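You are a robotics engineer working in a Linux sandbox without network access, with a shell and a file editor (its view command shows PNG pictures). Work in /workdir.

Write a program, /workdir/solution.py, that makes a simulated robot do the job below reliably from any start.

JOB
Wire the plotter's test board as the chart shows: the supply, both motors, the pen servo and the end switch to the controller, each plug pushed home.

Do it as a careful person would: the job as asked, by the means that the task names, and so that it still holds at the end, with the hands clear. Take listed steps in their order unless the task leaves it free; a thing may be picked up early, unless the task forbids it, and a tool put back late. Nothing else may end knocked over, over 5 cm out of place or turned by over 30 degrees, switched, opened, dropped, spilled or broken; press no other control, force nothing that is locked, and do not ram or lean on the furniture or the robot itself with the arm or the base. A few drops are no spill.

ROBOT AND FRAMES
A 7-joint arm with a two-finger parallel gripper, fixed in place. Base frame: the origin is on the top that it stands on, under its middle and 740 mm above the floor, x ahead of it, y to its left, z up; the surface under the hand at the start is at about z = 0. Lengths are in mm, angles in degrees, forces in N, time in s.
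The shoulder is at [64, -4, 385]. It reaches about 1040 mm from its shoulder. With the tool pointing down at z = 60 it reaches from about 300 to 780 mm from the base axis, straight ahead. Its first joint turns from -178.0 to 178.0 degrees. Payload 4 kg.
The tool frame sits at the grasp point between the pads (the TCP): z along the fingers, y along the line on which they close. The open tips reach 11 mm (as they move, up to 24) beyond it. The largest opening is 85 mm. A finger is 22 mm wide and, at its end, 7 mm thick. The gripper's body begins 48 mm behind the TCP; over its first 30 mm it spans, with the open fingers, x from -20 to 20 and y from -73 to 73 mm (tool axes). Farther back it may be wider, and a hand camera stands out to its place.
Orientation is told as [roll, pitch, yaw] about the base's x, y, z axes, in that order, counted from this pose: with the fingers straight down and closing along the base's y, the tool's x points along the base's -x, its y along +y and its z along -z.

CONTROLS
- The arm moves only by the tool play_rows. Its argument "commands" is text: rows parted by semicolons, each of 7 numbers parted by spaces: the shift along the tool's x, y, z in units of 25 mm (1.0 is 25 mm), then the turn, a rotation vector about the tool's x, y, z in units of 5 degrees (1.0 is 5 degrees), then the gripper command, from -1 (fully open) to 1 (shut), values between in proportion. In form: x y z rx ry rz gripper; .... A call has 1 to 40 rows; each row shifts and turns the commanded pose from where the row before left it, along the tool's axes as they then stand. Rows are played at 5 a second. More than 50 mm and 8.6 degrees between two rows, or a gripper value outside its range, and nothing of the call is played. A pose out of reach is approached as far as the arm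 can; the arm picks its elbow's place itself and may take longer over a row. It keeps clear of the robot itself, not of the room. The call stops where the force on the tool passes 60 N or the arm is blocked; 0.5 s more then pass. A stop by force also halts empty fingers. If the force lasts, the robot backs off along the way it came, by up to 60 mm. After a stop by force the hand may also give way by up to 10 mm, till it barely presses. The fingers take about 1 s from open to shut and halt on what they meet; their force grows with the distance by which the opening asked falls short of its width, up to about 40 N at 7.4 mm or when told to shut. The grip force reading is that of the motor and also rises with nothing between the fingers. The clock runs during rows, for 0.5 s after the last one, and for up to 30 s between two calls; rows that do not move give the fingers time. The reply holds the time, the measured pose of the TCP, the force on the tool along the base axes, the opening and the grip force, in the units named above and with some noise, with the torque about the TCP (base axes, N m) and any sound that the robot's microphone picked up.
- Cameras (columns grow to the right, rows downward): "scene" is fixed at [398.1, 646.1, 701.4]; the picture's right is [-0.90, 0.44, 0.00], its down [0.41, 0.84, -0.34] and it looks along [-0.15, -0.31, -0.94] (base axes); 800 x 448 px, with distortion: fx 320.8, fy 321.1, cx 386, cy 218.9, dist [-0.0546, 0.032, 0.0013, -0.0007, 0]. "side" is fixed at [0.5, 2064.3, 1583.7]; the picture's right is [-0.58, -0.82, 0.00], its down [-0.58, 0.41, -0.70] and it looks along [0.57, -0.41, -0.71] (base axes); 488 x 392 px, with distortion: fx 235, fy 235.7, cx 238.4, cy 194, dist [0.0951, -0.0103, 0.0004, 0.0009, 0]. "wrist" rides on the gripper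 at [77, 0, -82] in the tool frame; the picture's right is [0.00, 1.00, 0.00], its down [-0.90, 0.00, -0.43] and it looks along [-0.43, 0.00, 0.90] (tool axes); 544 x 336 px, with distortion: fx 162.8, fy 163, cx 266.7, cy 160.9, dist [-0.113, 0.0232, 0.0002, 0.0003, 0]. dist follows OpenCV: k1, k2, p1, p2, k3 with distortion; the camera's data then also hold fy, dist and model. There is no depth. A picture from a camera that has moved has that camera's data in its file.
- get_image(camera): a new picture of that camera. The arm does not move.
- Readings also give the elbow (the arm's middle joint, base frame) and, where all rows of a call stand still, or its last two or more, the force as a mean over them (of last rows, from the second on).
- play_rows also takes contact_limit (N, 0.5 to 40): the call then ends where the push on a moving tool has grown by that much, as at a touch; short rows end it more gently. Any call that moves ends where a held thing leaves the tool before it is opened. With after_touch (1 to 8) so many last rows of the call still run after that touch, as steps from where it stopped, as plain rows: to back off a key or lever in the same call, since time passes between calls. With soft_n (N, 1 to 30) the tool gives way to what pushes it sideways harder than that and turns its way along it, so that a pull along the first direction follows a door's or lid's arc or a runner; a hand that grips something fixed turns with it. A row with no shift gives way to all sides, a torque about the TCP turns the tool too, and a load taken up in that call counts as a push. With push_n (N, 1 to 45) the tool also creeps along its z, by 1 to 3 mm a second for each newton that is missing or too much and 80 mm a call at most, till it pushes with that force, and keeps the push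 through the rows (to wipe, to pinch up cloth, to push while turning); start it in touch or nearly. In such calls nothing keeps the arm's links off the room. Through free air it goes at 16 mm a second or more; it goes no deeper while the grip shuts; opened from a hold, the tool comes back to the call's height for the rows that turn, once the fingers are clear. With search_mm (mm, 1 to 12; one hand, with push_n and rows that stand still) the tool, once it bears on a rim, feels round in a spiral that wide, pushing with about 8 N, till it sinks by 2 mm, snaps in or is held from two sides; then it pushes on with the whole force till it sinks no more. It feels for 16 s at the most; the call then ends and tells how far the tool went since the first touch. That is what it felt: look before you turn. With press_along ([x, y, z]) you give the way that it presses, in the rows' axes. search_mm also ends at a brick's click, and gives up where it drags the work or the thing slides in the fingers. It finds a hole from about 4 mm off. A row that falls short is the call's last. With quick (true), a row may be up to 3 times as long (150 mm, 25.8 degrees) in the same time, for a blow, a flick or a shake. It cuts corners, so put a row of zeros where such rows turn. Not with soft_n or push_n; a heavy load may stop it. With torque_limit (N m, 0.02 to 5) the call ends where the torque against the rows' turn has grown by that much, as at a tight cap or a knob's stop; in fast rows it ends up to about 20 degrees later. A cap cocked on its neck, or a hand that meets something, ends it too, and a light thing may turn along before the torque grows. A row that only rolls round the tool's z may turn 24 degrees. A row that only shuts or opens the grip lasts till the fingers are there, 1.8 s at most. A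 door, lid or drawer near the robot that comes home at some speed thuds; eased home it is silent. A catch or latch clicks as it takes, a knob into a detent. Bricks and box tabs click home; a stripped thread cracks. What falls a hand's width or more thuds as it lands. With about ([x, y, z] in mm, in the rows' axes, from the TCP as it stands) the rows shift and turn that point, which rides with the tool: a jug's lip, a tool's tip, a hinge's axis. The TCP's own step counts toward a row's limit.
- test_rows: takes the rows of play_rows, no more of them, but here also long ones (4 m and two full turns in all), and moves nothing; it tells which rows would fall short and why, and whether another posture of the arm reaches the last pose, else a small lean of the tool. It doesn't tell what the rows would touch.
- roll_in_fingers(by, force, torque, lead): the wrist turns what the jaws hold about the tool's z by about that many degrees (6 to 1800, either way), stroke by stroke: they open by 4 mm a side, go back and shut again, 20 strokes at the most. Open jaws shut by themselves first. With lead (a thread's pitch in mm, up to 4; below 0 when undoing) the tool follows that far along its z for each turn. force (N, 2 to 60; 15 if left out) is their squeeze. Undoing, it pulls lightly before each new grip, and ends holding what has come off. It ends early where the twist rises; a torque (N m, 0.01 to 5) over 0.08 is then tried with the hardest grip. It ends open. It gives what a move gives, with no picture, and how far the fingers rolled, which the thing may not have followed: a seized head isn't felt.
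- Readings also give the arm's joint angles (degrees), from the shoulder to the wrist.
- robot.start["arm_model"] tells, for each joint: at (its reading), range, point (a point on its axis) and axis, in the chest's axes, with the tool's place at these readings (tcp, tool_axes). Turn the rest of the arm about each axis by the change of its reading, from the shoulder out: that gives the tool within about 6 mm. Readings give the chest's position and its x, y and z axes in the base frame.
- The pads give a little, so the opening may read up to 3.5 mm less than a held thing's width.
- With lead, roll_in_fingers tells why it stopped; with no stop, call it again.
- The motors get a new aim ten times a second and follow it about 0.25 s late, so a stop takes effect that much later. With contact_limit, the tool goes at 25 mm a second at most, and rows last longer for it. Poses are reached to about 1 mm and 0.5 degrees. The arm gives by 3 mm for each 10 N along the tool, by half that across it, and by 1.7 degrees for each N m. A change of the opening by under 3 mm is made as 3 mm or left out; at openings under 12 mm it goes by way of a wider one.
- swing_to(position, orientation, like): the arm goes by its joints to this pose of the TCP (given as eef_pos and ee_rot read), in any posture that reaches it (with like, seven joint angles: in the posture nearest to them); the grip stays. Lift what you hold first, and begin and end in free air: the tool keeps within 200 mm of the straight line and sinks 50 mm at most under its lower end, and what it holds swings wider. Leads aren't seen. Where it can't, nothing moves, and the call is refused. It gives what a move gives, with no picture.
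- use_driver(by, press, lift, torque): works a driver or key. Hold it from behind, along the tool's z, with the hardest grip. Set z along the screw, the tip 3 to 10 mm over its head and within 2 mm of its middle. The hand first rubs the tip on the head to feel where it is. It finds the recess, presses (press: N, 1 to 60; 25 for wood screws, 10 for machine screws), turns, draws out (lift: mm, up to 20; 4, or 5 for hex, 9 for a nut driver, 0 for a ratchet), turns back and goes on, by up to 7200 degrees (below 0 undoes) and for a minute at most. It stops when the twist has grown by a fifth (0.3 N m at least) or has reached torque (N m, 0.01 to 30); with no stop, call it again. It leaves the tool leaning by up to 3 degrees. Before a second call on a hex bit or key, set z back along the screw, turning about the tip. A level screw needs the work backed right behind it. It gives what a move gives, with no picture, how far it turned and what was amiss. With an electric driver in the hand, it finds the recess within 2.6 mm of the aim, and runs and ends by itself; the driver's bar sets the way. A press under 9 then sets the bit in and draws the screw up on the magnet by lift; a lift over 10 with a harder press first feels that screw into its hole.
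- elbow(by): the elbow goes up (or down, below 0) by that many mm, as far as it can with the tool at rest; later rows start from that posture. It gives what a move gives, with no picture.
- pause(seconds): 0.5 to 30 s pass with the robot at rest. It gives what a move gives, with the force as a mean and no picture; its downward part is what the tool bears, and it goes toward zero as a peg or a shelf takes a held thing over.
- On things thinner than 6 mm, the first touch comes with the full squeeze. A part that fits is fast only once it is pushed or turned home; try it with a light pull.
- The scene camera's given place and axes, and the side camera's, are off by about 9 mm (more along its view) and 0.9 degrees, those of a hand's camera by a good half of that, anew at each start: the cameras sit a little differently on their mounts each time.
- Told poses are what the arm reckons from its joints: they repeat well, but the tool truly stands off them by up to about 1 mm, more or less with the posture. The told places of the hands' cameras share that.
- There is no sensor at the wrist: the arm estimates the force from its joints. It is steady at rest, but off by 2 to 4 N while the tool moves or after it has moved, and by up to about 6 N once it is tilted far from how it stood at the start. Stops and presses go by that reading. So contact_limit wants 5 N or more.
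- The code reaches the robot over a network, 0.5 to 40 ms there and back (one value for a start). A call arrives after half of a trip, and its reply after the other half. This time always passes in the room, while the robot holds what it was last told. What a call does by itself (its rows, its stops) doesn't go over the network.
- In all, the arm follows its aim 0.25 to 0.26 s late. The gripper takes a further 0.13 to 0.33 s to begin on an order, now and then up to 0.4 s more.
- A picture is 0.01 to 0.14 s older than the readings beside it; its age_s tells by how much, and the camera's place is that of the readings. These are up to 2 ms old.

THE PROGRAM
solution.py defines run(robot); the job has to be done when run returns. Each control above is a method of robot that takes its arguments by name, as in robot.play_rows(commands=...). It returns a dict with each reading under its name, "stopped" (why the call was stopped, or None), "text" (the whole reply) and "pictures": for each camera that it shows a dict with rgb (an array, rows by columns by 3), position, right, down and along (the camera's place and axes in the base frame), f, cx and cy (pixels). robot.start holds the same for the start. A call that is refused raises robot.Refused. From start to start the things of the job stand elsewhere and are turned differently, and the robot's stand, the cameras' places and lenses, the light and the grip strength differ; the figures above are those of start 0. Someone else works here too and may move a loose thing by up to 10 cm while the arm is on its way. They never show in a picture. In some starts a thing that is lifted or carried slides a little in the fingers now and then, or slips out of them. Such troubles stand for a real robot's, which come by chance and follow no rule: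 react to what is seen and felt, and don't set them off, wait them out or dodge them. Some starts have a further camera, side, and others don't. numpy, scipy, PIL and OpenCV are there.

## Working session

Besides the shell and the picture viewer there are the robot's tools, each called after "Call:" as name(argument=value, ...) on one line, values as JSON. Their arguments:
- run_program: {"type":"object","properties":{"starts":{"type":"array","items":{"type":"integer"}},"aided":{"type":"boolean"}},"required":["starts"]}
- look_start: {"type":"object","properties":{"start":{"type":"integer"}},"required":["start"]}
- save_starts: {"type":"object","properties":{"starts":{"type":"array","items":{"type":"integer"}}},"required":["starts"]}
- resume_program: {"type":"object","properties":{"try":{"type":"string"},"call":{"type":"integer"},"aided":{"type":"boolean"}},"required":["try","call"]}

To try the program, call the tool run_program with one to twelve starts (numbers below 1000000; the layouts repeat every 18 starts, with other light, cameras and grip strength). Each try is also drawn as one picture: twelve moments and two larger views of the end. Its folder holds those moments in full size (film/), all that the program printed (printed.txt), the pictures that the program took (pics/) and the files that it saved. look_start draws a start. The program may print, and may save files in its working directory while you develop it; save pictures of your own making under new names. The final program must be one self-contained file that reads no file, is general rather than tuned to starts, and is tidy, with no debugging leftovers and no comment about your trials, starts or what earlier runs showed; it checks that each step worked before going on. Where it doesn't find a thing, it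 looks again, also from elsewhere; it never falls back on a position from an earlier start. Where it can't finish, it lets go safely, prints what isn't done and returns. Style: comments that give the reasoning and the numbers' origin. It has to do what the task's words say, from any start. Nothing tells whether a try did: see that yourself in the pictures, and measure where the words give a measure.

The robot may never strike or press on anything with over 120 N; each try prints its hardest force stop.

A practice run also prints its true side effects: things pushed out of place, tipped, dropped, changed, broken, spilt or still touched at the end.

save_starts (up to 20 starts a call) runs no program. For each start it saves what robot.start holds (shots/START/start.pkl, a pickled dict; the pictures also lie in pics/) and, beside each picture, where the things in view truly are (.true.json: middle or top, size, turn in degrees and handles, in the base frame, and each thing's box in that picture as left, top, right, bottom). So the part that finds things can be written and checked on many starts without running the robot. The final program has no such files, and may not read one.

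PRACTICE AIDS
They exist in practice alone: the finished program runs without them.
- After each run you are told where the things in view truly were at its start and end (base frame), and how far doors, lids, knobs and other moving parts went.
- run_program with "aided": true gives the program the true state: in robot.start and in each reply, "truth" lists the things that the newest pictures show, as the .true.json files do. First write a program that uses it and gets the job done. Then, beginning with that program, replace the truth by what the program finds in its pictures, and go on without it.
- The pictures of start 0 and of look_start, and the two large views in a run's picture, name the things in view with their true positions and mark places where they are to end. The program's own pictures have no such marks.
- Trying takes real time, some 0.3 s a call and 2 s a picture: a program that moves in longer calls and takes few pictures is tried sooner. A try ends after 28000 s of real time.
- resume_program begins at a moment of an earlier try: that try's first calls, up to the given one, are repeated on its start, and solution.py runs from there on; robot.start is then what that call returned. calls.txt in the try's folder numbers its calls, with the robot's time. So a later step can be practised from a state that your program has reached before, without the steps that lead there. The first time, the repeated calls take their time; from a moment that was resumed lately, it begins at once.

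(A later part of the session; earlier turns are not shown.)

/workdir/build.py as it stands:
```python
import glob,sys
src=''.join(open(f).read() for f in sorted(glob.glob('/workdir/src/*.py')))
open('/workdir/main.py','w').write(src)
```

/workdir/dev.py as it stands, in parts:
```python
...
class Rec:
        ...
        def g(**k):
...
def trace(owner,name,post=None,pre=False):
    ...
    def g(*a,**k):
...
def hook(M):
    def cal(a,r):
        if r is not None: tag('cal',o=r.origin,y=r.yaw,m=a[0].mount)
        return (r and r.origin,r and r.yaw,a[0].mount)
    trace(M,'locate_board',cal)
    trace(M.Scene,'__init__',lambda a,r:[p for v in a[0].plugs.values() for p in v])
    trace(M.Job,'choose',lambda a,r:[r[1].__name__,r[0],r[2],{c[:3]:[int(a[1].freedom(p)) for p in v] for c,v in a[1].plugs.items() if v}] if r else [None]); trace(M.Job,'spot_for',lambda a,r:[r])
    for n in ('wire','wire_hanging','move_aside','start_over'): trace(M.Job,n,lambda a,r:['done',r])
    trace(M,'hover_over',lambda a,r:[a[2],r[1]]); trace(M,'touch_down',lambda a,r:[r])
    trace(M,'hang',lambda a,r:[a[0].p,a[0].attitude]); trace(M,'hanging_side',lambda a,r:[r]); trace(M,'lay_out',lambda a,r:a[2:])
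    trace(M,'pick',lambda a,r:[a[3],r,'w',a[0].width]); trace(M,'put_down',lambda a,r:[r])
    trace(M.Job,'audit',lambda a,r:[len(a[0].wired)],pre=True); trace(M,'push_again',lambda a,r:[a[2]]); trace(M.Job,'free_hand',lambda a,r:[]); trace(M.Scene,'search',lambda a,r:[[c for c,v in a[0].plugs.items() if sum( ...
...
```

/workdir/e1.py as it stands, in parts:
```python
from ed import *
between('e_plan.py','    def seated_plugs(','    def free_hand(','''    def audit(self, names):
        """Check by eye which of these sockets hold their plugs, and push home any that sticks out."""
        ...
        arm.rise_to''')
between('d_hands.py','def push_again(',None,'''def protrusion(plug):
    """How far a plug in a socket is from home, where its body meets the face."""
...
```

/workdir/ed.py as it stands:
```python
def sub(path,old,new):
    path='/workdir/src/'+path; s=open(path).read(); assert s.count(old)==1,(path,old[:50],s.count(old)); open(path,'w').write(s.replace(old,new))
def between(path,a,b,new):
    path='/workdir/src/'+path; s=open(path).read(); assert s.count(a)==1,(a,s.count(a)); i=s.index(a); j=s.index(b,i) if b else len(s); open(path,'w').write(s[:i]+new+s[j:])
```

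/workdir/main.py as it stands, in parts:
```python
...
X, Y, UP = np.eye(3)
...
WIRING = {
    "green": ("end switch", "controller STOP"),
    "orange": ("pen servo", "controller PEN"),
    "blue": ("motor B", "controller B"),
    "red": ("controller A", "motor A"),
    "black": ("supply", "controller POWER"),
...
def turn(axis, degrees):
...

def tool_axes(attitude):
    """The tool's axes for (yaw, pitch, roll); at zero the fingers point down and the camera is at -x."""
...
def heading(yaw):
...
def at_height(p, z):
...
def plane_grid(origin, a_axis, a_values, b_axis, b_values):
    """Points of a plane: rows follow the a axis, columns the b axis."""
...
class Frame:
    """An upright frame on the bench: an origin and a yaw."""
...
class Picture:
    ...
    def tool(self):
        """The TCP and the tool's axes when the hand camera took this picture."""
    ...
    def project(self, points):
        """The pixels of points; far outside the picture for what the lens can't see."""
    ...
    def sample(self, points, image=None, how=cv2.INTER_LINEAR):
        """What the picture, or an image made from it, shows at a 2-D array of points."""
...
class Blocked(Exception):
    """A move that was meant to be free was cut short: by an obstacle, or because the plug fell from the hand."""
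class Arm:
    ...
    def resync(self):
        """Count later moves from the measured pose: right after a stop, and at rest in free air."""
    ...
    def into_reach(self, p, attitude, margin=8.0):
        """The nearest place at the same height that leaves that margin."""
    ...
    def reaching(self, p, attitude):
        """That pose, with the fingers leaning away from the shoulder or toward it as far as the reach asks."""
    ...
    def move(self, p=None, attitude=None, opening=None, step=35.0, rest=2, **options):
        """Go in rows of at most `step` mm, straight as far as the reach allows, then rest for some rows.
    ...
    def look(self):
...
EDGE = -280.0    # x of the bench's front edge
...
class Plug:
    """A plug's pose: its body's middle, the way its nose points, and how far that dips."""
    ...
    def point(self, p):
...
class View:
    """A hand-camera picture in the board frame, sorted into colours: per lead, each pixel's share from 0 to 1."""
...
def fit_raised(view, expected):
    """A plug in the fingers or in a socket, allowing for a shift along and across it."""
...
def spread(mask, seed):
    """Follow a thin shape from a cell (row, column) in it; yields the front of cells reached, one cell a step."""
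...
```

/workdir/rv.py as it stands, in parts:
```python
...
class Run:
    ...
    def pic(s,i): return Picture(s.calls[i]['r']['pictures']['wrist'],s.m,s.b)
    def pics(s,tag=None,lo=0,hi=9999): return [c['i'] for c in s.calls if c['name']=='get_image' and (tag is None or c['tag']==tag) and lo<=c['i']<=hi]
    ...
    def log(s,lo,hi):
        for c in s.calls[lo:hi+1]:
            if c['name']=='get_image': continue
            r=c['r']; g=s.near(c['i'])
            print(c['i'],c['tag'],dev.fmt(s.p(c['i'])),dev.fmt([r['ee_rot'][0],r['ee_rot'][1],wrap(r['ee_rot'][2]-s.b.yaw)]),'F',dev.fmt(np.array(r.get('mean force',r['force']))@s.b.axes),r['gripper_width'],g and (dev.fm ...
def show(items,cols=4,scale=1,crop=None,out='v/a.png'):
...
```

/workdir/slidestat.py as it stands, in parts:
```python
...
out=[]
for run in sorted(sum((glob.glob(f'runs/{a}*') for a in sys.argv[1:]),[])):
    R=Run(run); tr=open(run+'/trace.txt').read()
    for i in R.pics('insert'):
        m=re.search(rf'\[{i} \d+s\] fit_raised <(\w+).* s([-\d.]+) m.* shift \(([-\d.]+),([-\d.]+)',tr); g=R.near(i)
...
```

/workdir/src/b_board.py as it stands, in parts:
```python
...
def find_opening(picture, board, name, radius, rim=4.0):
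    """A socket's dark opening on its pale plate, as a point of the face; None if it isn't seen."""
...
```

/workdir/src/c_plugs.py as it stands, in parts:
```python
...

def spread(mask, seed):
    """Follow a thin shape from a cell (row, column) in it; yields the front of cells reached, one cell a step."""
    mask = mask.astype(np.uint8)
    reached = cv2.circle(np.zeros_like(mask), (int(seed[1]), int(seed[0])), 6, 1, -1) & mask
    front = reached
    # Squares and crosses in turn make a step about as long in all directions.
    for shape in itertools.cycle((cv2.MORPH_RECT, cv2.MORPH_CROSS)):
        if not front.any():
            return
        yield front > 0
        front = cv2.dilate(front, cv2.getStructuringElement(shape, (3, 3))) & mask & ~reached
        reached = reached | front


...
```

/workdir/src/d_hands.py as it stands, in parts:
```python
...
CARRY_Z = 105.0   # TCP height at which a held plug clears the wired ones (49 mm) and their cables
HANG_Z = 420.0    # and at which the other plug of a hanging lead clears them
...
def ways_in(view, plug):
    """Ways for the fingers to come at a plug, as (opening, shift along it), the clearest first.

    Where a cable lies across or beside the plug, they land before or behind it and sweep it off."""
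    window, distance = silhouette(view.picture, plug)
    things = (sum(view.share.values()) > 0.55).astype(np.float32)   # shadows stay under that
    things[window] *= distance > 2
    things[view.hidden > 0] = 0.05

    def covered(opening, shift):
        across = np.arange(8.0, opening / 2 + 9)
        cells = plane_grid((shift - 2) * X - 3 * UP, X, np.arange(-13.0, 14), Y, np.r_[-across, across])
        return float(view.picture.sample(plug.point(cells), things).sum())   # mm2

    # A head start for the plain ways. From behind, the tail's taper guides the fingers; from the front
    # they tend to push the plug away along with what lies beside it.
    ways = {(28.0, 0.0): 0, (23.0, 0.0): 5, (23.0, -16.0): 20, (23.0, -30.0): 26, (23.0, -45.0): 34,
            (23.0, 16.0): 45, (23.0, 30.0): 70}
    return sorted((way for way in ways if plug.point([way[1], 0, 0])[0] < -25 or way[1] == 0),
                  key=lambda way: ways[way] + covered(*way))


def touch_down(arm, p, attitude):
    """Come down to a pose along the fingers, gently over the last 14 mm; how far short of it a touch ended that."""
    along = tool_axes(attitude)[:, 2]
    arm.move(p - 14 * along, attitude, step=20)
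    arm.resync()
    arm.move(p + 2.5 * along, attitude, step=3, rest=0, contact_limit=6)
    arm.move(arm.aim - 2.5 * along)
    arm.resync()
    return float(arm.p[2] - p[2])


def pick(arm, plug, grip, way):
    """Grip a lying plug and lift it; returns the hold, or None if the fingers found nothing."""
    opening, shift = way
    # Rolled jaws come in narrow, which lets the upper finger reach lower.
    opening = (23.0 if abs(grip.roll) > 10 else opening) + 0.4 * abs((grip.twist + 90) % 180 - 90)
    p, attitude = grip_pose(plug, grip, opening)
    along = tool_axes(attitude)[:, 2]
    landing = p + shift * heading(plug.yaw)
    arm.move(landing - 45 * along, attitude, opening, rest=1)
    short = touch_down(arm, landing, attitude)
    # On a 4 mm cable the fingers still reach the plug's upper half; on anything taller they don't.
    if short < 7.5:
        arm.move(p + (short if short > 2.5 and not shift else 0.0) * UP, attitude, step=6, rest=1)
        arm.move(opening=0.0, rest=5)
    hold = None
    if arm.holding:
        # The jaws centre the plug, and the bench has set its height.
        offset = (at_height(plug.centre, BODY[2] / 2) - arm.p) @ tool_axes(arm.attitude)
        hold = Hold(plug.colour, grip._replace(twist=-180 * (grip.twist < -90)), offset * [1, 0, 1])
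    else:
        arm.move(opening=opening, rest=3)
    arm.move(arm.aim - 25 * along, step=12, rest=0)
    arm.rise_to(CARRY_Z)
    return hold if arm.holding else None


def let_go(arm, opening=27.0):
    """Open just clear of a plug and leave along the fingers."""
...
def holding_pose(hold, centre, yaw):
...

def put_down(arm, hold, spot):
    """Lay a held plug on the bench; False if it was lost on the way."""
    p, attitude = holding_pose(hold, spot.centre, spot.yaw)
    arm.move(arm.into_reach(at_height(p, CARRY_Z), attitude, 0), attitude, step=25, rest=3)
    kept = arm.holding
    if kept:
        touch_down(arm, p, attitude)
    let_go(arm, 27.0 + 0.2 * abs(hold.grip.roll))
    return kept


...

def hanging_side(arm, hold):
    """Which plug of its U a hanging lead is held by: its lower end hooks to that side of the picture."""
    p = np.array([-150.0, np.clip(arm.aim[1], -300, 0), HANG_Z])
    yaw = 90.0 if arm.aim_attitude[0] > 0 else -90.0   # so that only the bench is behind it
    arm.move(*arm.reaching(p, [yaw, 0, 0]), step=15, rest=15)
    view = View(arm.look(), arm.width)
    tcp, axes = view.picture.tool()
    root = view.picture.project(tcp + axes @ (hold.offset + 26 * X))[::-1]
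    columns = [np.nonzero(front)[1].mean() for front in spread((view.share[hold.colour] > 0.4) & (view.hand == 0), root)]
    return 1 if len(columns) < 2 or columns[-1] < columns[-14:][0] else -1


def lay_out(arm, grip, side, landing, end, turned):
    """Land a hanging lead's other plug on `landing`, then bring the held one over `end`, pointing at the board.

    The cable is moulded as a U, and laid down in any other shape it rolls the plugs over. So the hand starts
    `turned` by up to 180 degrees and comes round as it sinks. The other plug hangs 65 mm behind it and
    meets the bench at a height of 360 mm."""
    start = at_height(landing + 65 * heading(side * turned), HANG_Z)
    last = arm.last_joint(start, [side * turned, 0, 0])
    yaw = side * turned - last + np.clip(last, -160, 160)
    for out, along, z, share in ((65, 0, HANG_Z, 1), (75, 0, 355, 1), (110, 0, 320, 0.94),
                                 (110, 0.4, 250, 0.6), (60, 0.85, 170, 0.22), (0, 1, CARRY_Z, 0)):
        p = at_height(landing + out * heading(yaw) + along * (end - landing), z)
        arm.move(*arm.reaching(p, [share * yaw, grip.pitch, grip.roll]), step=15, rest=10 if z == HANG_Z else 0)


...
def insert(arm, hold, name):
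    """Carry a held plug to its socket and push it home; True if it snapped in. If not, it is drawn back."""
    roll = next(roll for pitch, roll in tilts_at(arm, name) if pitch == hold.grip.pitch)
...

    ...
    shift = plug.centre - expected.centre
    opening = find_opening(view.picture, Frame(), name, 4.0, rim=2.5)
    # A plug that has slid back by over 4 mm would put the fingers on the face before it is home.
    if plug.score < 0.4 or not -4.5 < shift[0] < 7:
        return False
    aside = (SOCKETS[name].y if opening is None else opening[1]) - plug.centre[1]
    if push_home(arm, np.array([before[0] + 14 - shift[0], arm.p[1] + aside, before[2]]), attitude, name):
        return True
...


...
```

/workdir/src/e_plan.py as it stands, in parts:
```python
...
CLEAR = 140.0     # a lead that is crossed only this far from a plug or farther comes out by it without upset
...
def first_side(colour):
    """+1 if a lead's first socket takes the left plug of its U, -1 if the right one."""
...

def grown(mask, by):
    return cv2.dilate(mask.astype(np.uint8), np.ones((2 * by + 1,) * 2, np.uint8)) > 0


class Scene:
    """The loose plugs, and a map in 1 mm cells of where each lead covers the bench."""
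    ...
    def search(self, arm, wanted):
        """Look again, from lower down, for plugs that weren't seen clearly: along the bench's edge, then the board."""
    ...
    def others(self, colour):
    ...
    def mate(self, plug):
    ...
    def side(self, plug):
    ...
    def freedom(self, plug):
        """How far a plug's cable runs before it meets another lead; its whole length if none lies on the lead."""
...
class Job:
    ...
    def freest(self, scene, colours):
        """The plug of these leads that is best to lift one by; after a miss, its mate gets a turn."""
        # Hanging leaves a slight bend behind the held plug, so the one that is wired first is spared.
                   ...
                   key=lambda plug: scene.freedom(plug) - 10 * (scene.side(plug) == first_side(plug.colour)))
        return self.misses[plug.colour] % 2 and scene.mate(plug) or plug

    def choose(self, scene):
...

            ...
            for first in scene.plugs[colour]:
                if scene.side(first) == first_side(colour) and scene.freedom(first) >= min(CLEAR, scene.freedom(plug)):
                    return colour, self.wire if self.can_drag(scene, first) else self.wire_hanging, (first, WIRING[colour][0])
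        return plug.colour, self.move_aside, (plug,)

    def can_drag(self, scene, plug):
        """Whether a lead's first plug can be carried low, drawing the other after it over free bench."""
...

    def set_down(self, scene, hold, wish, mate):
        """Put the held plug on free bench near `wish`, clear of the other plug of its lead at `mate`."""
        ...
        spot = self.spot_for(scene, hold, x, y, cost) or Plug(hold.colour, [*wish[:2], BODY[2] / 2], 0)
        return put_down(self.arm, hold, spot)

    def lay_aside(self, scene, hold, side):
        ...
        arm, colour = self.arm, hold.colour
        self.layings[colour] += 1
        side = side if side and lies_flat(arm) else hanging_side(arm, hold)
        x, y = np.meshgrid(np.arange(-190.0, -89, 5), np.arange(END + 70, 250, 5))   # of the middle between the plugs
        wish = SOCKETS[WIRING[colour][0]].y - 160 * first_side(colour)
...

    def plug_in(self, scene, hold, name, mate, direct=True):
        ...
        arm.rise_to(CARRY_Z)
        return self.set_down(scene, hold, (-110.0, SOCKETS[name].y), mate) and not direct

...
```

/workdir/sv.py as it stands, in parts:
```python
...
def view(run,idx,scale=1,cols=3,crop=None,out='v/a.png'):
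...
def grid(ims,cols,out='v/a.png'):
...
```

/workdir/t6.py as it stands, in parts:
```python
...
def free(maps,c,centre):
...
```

View /workdir/v/a.png

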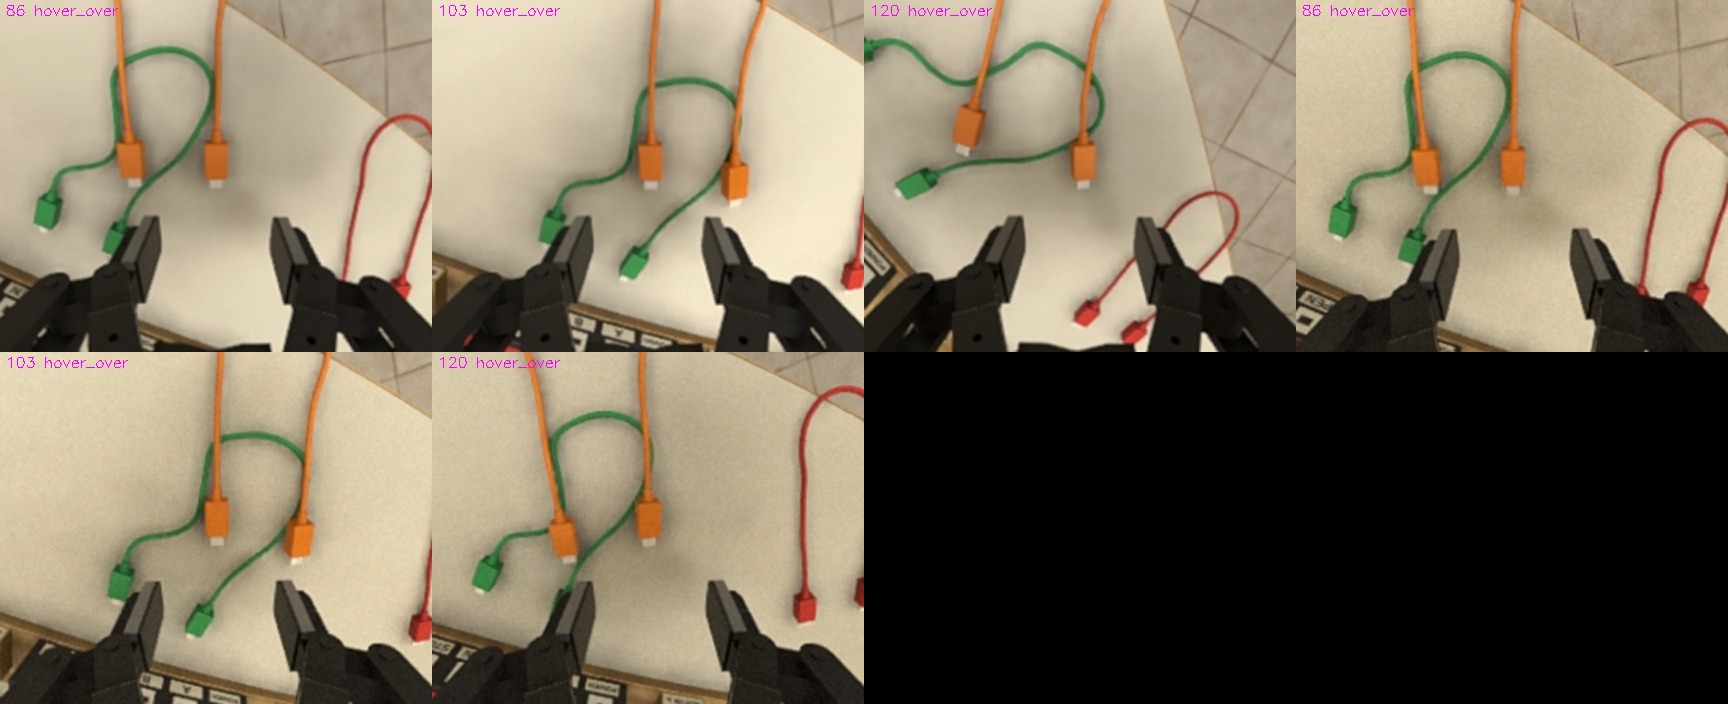

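```bash
cd /workdir && python3 - <<'E'
from ed import *
# ways in
between('d_hands.py','    def covered(opening, shift):','    # A head start for the plain ways.','''    def covered(opening, low, high):
        across = np.arange(8.0, opening / 2 + 9)
        cells = plane_grid(-3 * UP, X, np.arange(low, high + 1), Y, np.r_[-across, across])
        return float(view.picture.sample(plug.point(cells), things).sum())   # mm2

    def trouble(opening, shift):
        """What the fingers land on, and what they would drag up to the plug."""
        dragged = covered(opening, *((shift + 11, -15) if shift < 0 else (11, shift - 15))) if abs(shift) > 26 else 0
        return covered(opening, shift - 15, shift + 11) + dragged

''')
sub('d_hands.py','key=lambda way: ways[way] + covered(*way))','key=lambda way: ways[way] + trouble(*way))')
E
python3 build.py
cat > tways.py <<'E'
from rv import *
import glob,re,sys
ims=[]
for run in sorted(sum((glob.glob(f'runs/{a}*') for a in sys.argv[1:]),[])):
    tr=open(run+'/trace.txt').read(); R=None
    for m in re.finditer(r'\[(\d+) \d+s\] hover_over \S+ <(\w+) ([-\d.]+),([-\d.]+) yaw([-\d]+).*\n(?:.*touch_down (.*)\n)?.*pick \(([\d.]+),([-\d.]+)\) (\S+) w (.*)',tr):
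        if float(m[8])==0 and m[9]!='None' and float(m[6])<3: continue
        R=R or Run(run); i=int(m[1]); v=View(R.pic(i),56.); g=Plug(m[2],[float(m[3]),float(m[4]),6.5],float(m[5]))
        w=ways_in(v,g); ok='EMPTY' if m[9]=='None' else m[10]
        c=v.picture.project(g.centre).astype(int); im=cv2.resize(v.picture.rgb[max(c[1]-70,0):,c[0]-45:c[0]+45][:100,:,::-1],(180,200),interpolation=cv2.INTER_CUBIC)
        cv2.putText(im,f'{run[6:8]}/{run[14:]} {i} t{m[6]}',(2,12),0,.4,(255,0,255),1); cv2.putText(im,f'{float(m[8]):.0f}>{w[0][1]:.0f} {ok}',(2,194),0,.5,(0,0,255) if ok=='EMPTY' else (0,0,0),1); ims.append(im)
print(len(ims)); grid(ims[:60],10,'v/a.png')
E
python3 tways.py 016 017 018 019
```

```text
58
```

View /workdir/v/a.png

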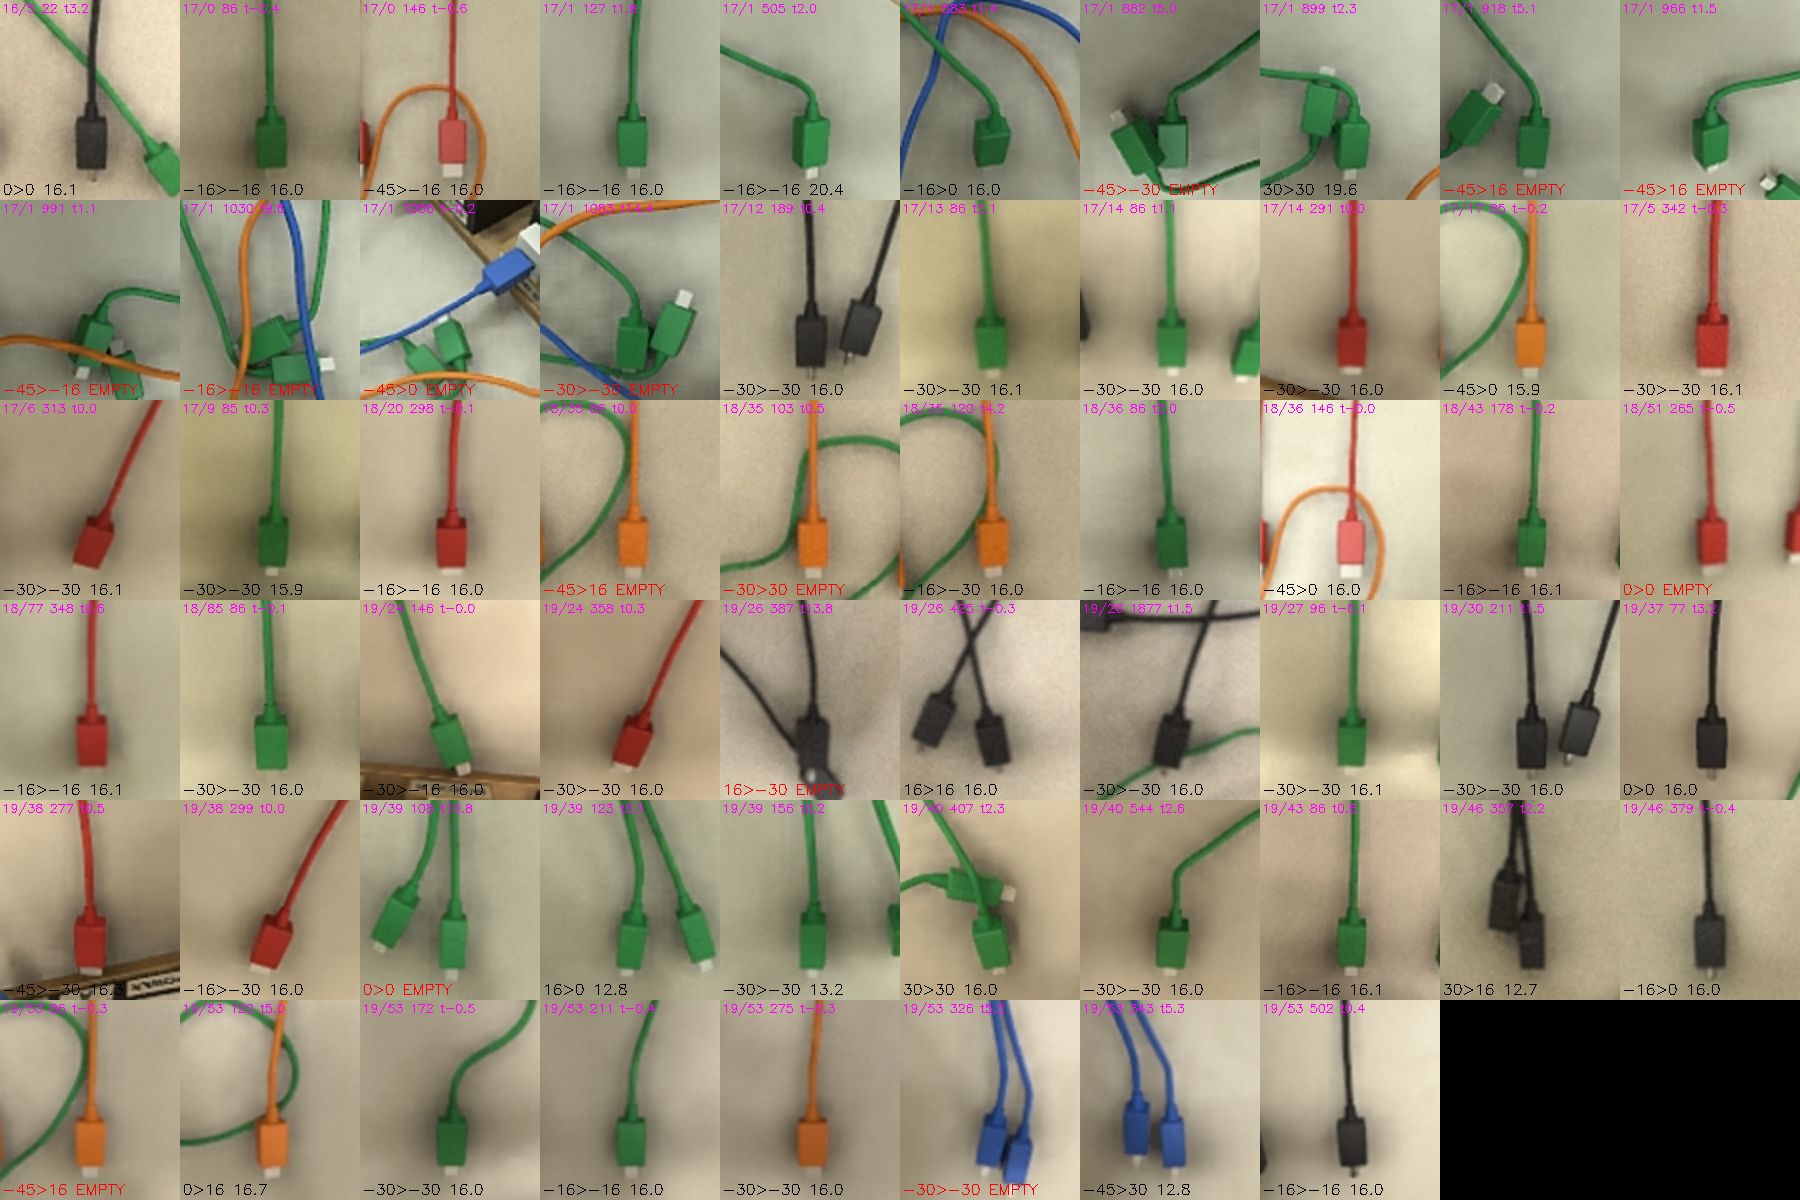

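```bash
cd /workdir && python3 - <<'E'
from ed import *
between('d_hands.py','def touch_down(arm, p, attitude):','def pick(arm','''def touch_down(arm, p, attitude, gap=14.0, step=20.0):
    """Come down to a pose along the fingers, gently over the last `gap` mm; how far short of it a touch ended that."""
    along = tool_axes(attitude)[:, 2]
    arm.move(p - gap * along, attitude, step=step)
    arm.resync()
    arm.move(p + 2.5 * along, attitude, step=3, rest=0, contact_limit=6)
    arm.move(arm.aim - 2.5 * along)
    arm.resync()
    return float(arm.p[2] - p[2])


''')
sub('d_hands.py','''    # On a 4 mm cable the fingers still reach the plug's upper half; on anything taller they don't.
    if short < 7.5:
        arm.move(p + (short if short > 2.5 and not shift else 0.0) * UP, attitude, step=6, rest=1)
''','''    if shift and 2.5 < short < 7.5:   # pressed on a cable, a sweeping finger would wedge it against the plug
        short = touch_down(arm, p, attitude, short + 1, step=6)
    # On a 4 mm cable the fingers still reach the plug's upper half; on anything taller they don't.
    if short < 7.5:
        arm.move(p + (short if short > 2.5 else 0.0) * UP, attitude, step=6, rest=1)
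''')
between('d_hands.py','def put_down(arm, hold, spot):','def lay_out(','''def see_held(arm, hold):
    """A view of the held plug, the plug as seen there, and how far it seems to have slid along itself."""
    view = View(arm.look(), arm.width)
    tcp, axes = view.picture.tool()
    yaw, pitch, _ = arm.attitude - hold.grip
    expected = Plug(hold.colour, tcp + axes @ hold.offset, yaw, pitch)
    plug = fit_raised(view, expected)
    return view, plug, float((plug.centre - expected.centre) @ heading(yaw))


def put_down(arm, hold, spot, doubtful=False):
    """Lay a held plug on the bench; False if it was lost on the way.

    One that has slid in the fingers hangs tail down, and pressing that on the bench would kink the
    cable. So it is let go with the tail just clear: up to 11 mm of slide, 15 of tail and 6 of bend."""
    p, attitude = holding_pose(hold, spot.centre, spot.yaw)
    arm.move(arm.into_reach(at_height(p, CARRY_Z), attitude, 0), attitude, step=25, rest=3)
    kept = arm.holding
    if kept:
        _, plug, slide = see_held(arm, hold)
        clear = 32.0 if plug.score < 0.4 or abs(slide) > 4 else 14.0 if doubtful else 0.0
        touch_down(arm, p + clear * UP, attitude)
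    let_go(arm, 27.0 + 0.2 * abs(hold.grip.roll))
    return kept


def hang(arm, over):
    """Lift a lead by the held plug until it hangs free. Rising over its other end draws it out from under others."""
    attitude = arm.aim_attitude
    for z, inside in ((250.0, 70), (HANG_Z, 130)):   # so far inside the bench's edge, in case it falls
        p = np.array([max(over[0], EDGE + inside), over[1], z])
        if not arm.move(*arm.reaching(p, attitude), step=15, rest=0, contact_limit=15):
            raise Blocked("the lead is caught")


def hook_side(view, colour):
    """+1 if the lower end of the lead in the hand hooks to the picture's left, else -1."""
    tcp, axes = view.picture.tool()
    cable = (view.share[colour] > 0.4) & (view.hand == 0)
    cells = np.argwhere(cable)
    if not len(cells):
        return 1
    root = view.picture.project(tcp + axes @ [26, 0, 19])[::-1]   # where it leaves the plug
    columns = [np.nonzero(front)[1].mean() for front in spread(cable, cells[np.hypot(*(cells - root).T).argmin()])]
    return 1 if np.mean(columns[-4:]) < np.mean(columns[-24:][:10]) else -1


def hanging_side(arm, hold):
    """Which plug of its U a hanging lead is held by."""
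    p = np.array([-150.0, np.clip(arm.aim[1], -300, 0), HANG_Z])
    yaw = 90.0 if arm.aim_attitude[0] > 0 else -90.0   # so that only the bench is behind it
    arm.move(*arm.reaching(p, [yaw, 0, 0]), step=15, rest=15)
    return hook_side(View(arm.look(), arm.width), hold.colour)


''')
between('d_hands.py','''    view = View(arm.look(), arm.width)
    tcp, axes = view.picture.tool()
    expected = Plug(hold.colour, tcp + axes @ hold.offset, arm.attitude[0], arm''','''    opening = find_opening(view.picture, Frame()''','''    view, plug, slide = see_held(arm, hold)
''')
sub('d_hands.py','not -4.5 < shift[0] < 7','not -4 < slide < 7')
sub('d_hands.py','before[0] + 14 - shift[0]','before[0] + 14 - slide')
sub('e_plan.py','def set_down(self, scene, hold, wish, mate):','def set_down(self, scene, hold, wish, mate, doubtful=False):')
sub('e_plan.py','return put_down(self.arm, hold, spot)','return put_down(self.arm, hold, spot, doubtful)')
sub('e_plan.py','SOCKETS[name].y), mate) and not direct','SOCKETS[name].y), mate, direct) and not direct')
sub('e_plan.py','''after a miss, its mate gets a turn."""''','''after a miss or a laying in vain, its mate gets a turn."""''')
sub('e_plan.py','''        return self.misses[plug.colour] % 2 and scene.mate(plug) or plug''','''        tries = self.misses[plug.colour] + max(self.layings[plug.colour] - 1, 0)
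        return tries % 2 and scene.mate(plug) or plug''')
sub('e_plan.py','''                if scene.side(first) == first_side(colour) and scene.freedom(first) >= min(CLEAR, scene.freedom(plug)):
                    return colour, self.wire if self.can_drag(scene, first) else self.wire_hanging, (first, WIRING[colour][0])
''','''                # A lead that won't lie in a U in the end is wired as it lies.
                ready = scene.side(first) == first_side(colour) or (self.layings[colour] > 4 and first is plug)
                if ready and scene.freedom(first) >= min(CLEAR, scene.freedom(plug)):
                    method = self.wire if self.can_drag(scene, first) else self.wire_hanging
                    return colour, method, (first, WIRING[colour][0])
''')
sub('e_plan.py','''        self.layings[colour] += 1
''','''        self.layings[colour] += 1
        self.failures[colour] += self.layings[colour] > 4
''')
E
python3 build.py && python3 - <<'E'
from rv import *
import glob,re
ims=[]
for run in sorted(glob.glob('runs/01[6-9]*')):
    tr=open(run+'/trace.txt').read()
    if 'hanging_side' not in tr: continue
    R=Run(run)
    for i in R.pics('hanging_side')[:(3 if run[-2:] in('26','43') else 9)]:
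        col=re.findall(r'choose \w+ (\w+)',tr[:re.search(rf'\[{i} \d+s\] hanging',tr).start()])[-1]
        p=R.pic(i); s=hook_side(View(p,R.calls[i]['st']['gripper_width']),col)
        im=cv2.resize(p.rgb[30:200,205:325,::-1],None,fx=1.5,fy=1.5,interpolation=cv2.INTER_CUBIC)
        cv2.putText(im,f'{run[6:8]}/{run[14:]} {i} {"LEFT" if s>0 else "RIGHT"} w{R.calls[i]["st"]["gripper_width"]:.0f}',(2,12),0,.42,(255,0,255),1); ims.append(im)
grid(ims,10,'v/a.png')
E
```

```text
(no output)
```

View /workdir/v/a.png

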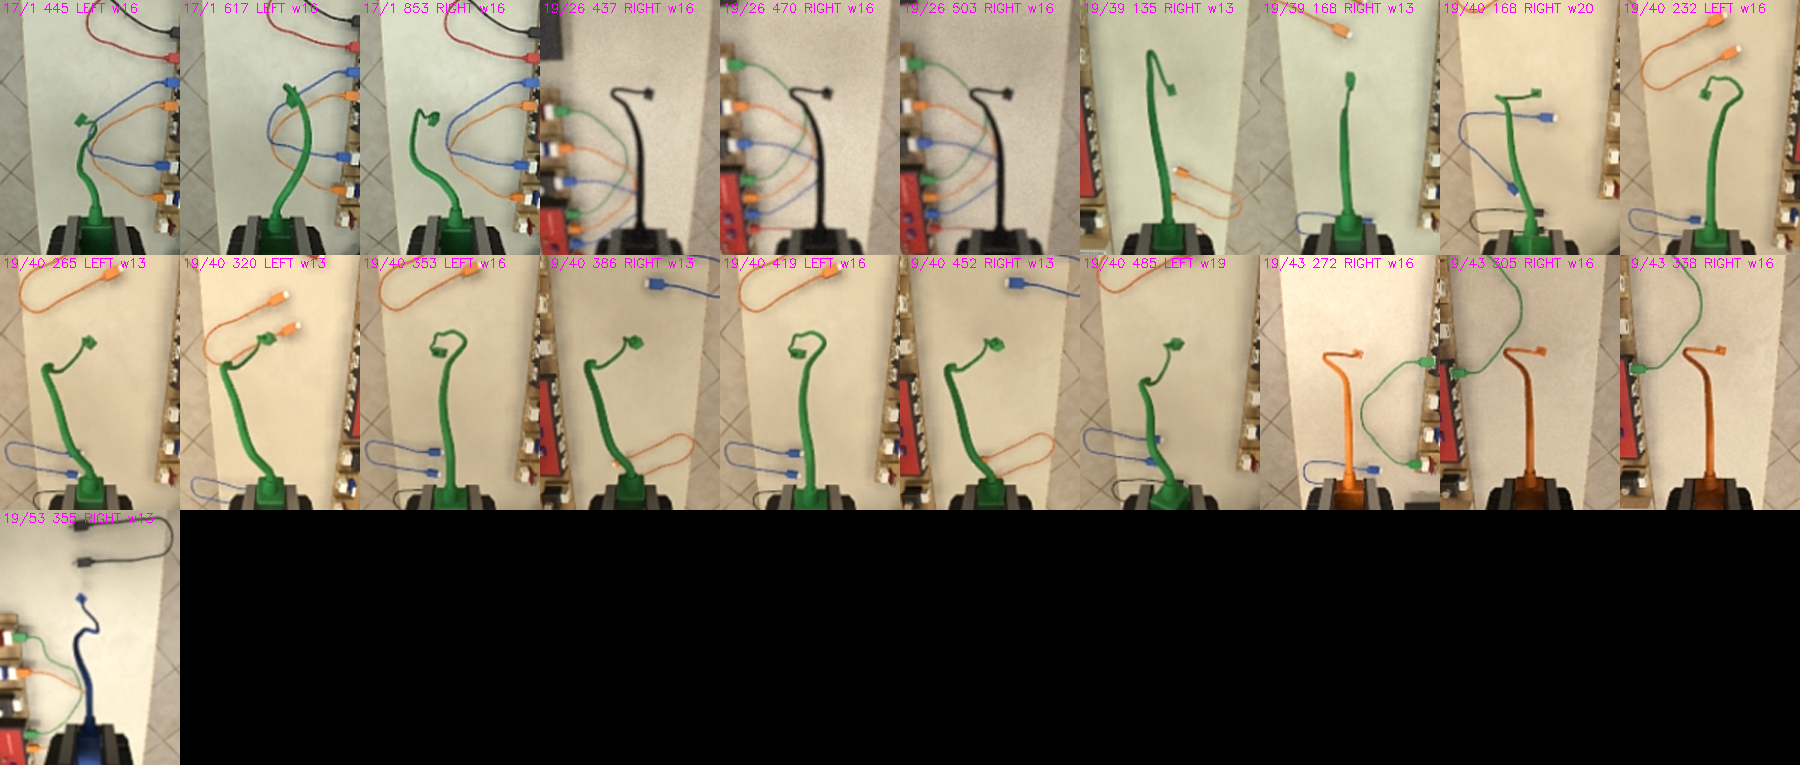

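```bash
cd /workdir && python3 - <<'E'
from ed import *
sub('d_hands.py','cable = (view.share[colour] > 0.4) & (view.hand == 0)','cable = grown(view.share[colour] > 0.3, 1) & (view.hand == 0)')
s=open('src/e_plan.py').read()
g='''def grown(mask, by):
    return cv2.dilate(mask.astype(np.uint8), np.ones((2 * by + 1,) * 2, np.uint8)) > 0


'''
sub('e_plan.py',g,''); sub('c_plugs.py','def spread(mask, seed):',g+'def spread(mask, seed):')
s=open('dev.py').read()
s=s.replace("trace(M,'put_down',lambda a,r:[r])","trace(M,'put_down',lambda a,r:[r]); trace(M,'see_held',lambda a,r:[r[2],r[1].score])")
open('dev.py','w').write(s)
E
python3 build.py && python3 - <<'E'
from rv import *
import glob,re
for run in sorted(glob.glob('runs/01[6-9]*')):
    tr=open(run+'/trace.txt').read()
    if 'hanging_side' not in tr: continue
    R=Run(run)
    for i in R.pics('hanging_side')[:(3 if run[-2:] in('26','43') else 9)]:
        col=re.findall(r'choose \w+ (\w+)',tr[:re.search(rf'\[{i} \d+s\] hanging',tr).start()])[-1]
        print(run[6:8],run[14:],i,'LEFT' if hook_side(View(R.pic(i),R.calls[i]['st']['gripper_width']),col)>0 else 'RIGHT',end='; ')
E
sed -i "s/R.pics('insert')/R.pics('insert')+R.pics('see_held')/" slidestat.py
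```

```text
17 1 445 LEFT; 17 1 617 LEFT; 17 1 853 RIGHT; 19 26 437 RIGHT; 19 26 470 RIGHT; 19 26 503 RIGHT; 19 39 135 RIGHT; 19 39 168 RIGHT; 19 40 168 RIGHT; 19 40 232 LEFT; 19 40 265 RIGHT; 19 40 320 RIGHT; 19 40 353 LEFT; 19 40 386 RIGHT; 19 40 419 LEFT; 19 40 452 RIGHT; 19 40 485 RIGHT; 19 43 272 RIGHT; 19 43 305 RIGHT; 19 43 338 RIGHT; 19 53 355 RIGHT; 
```

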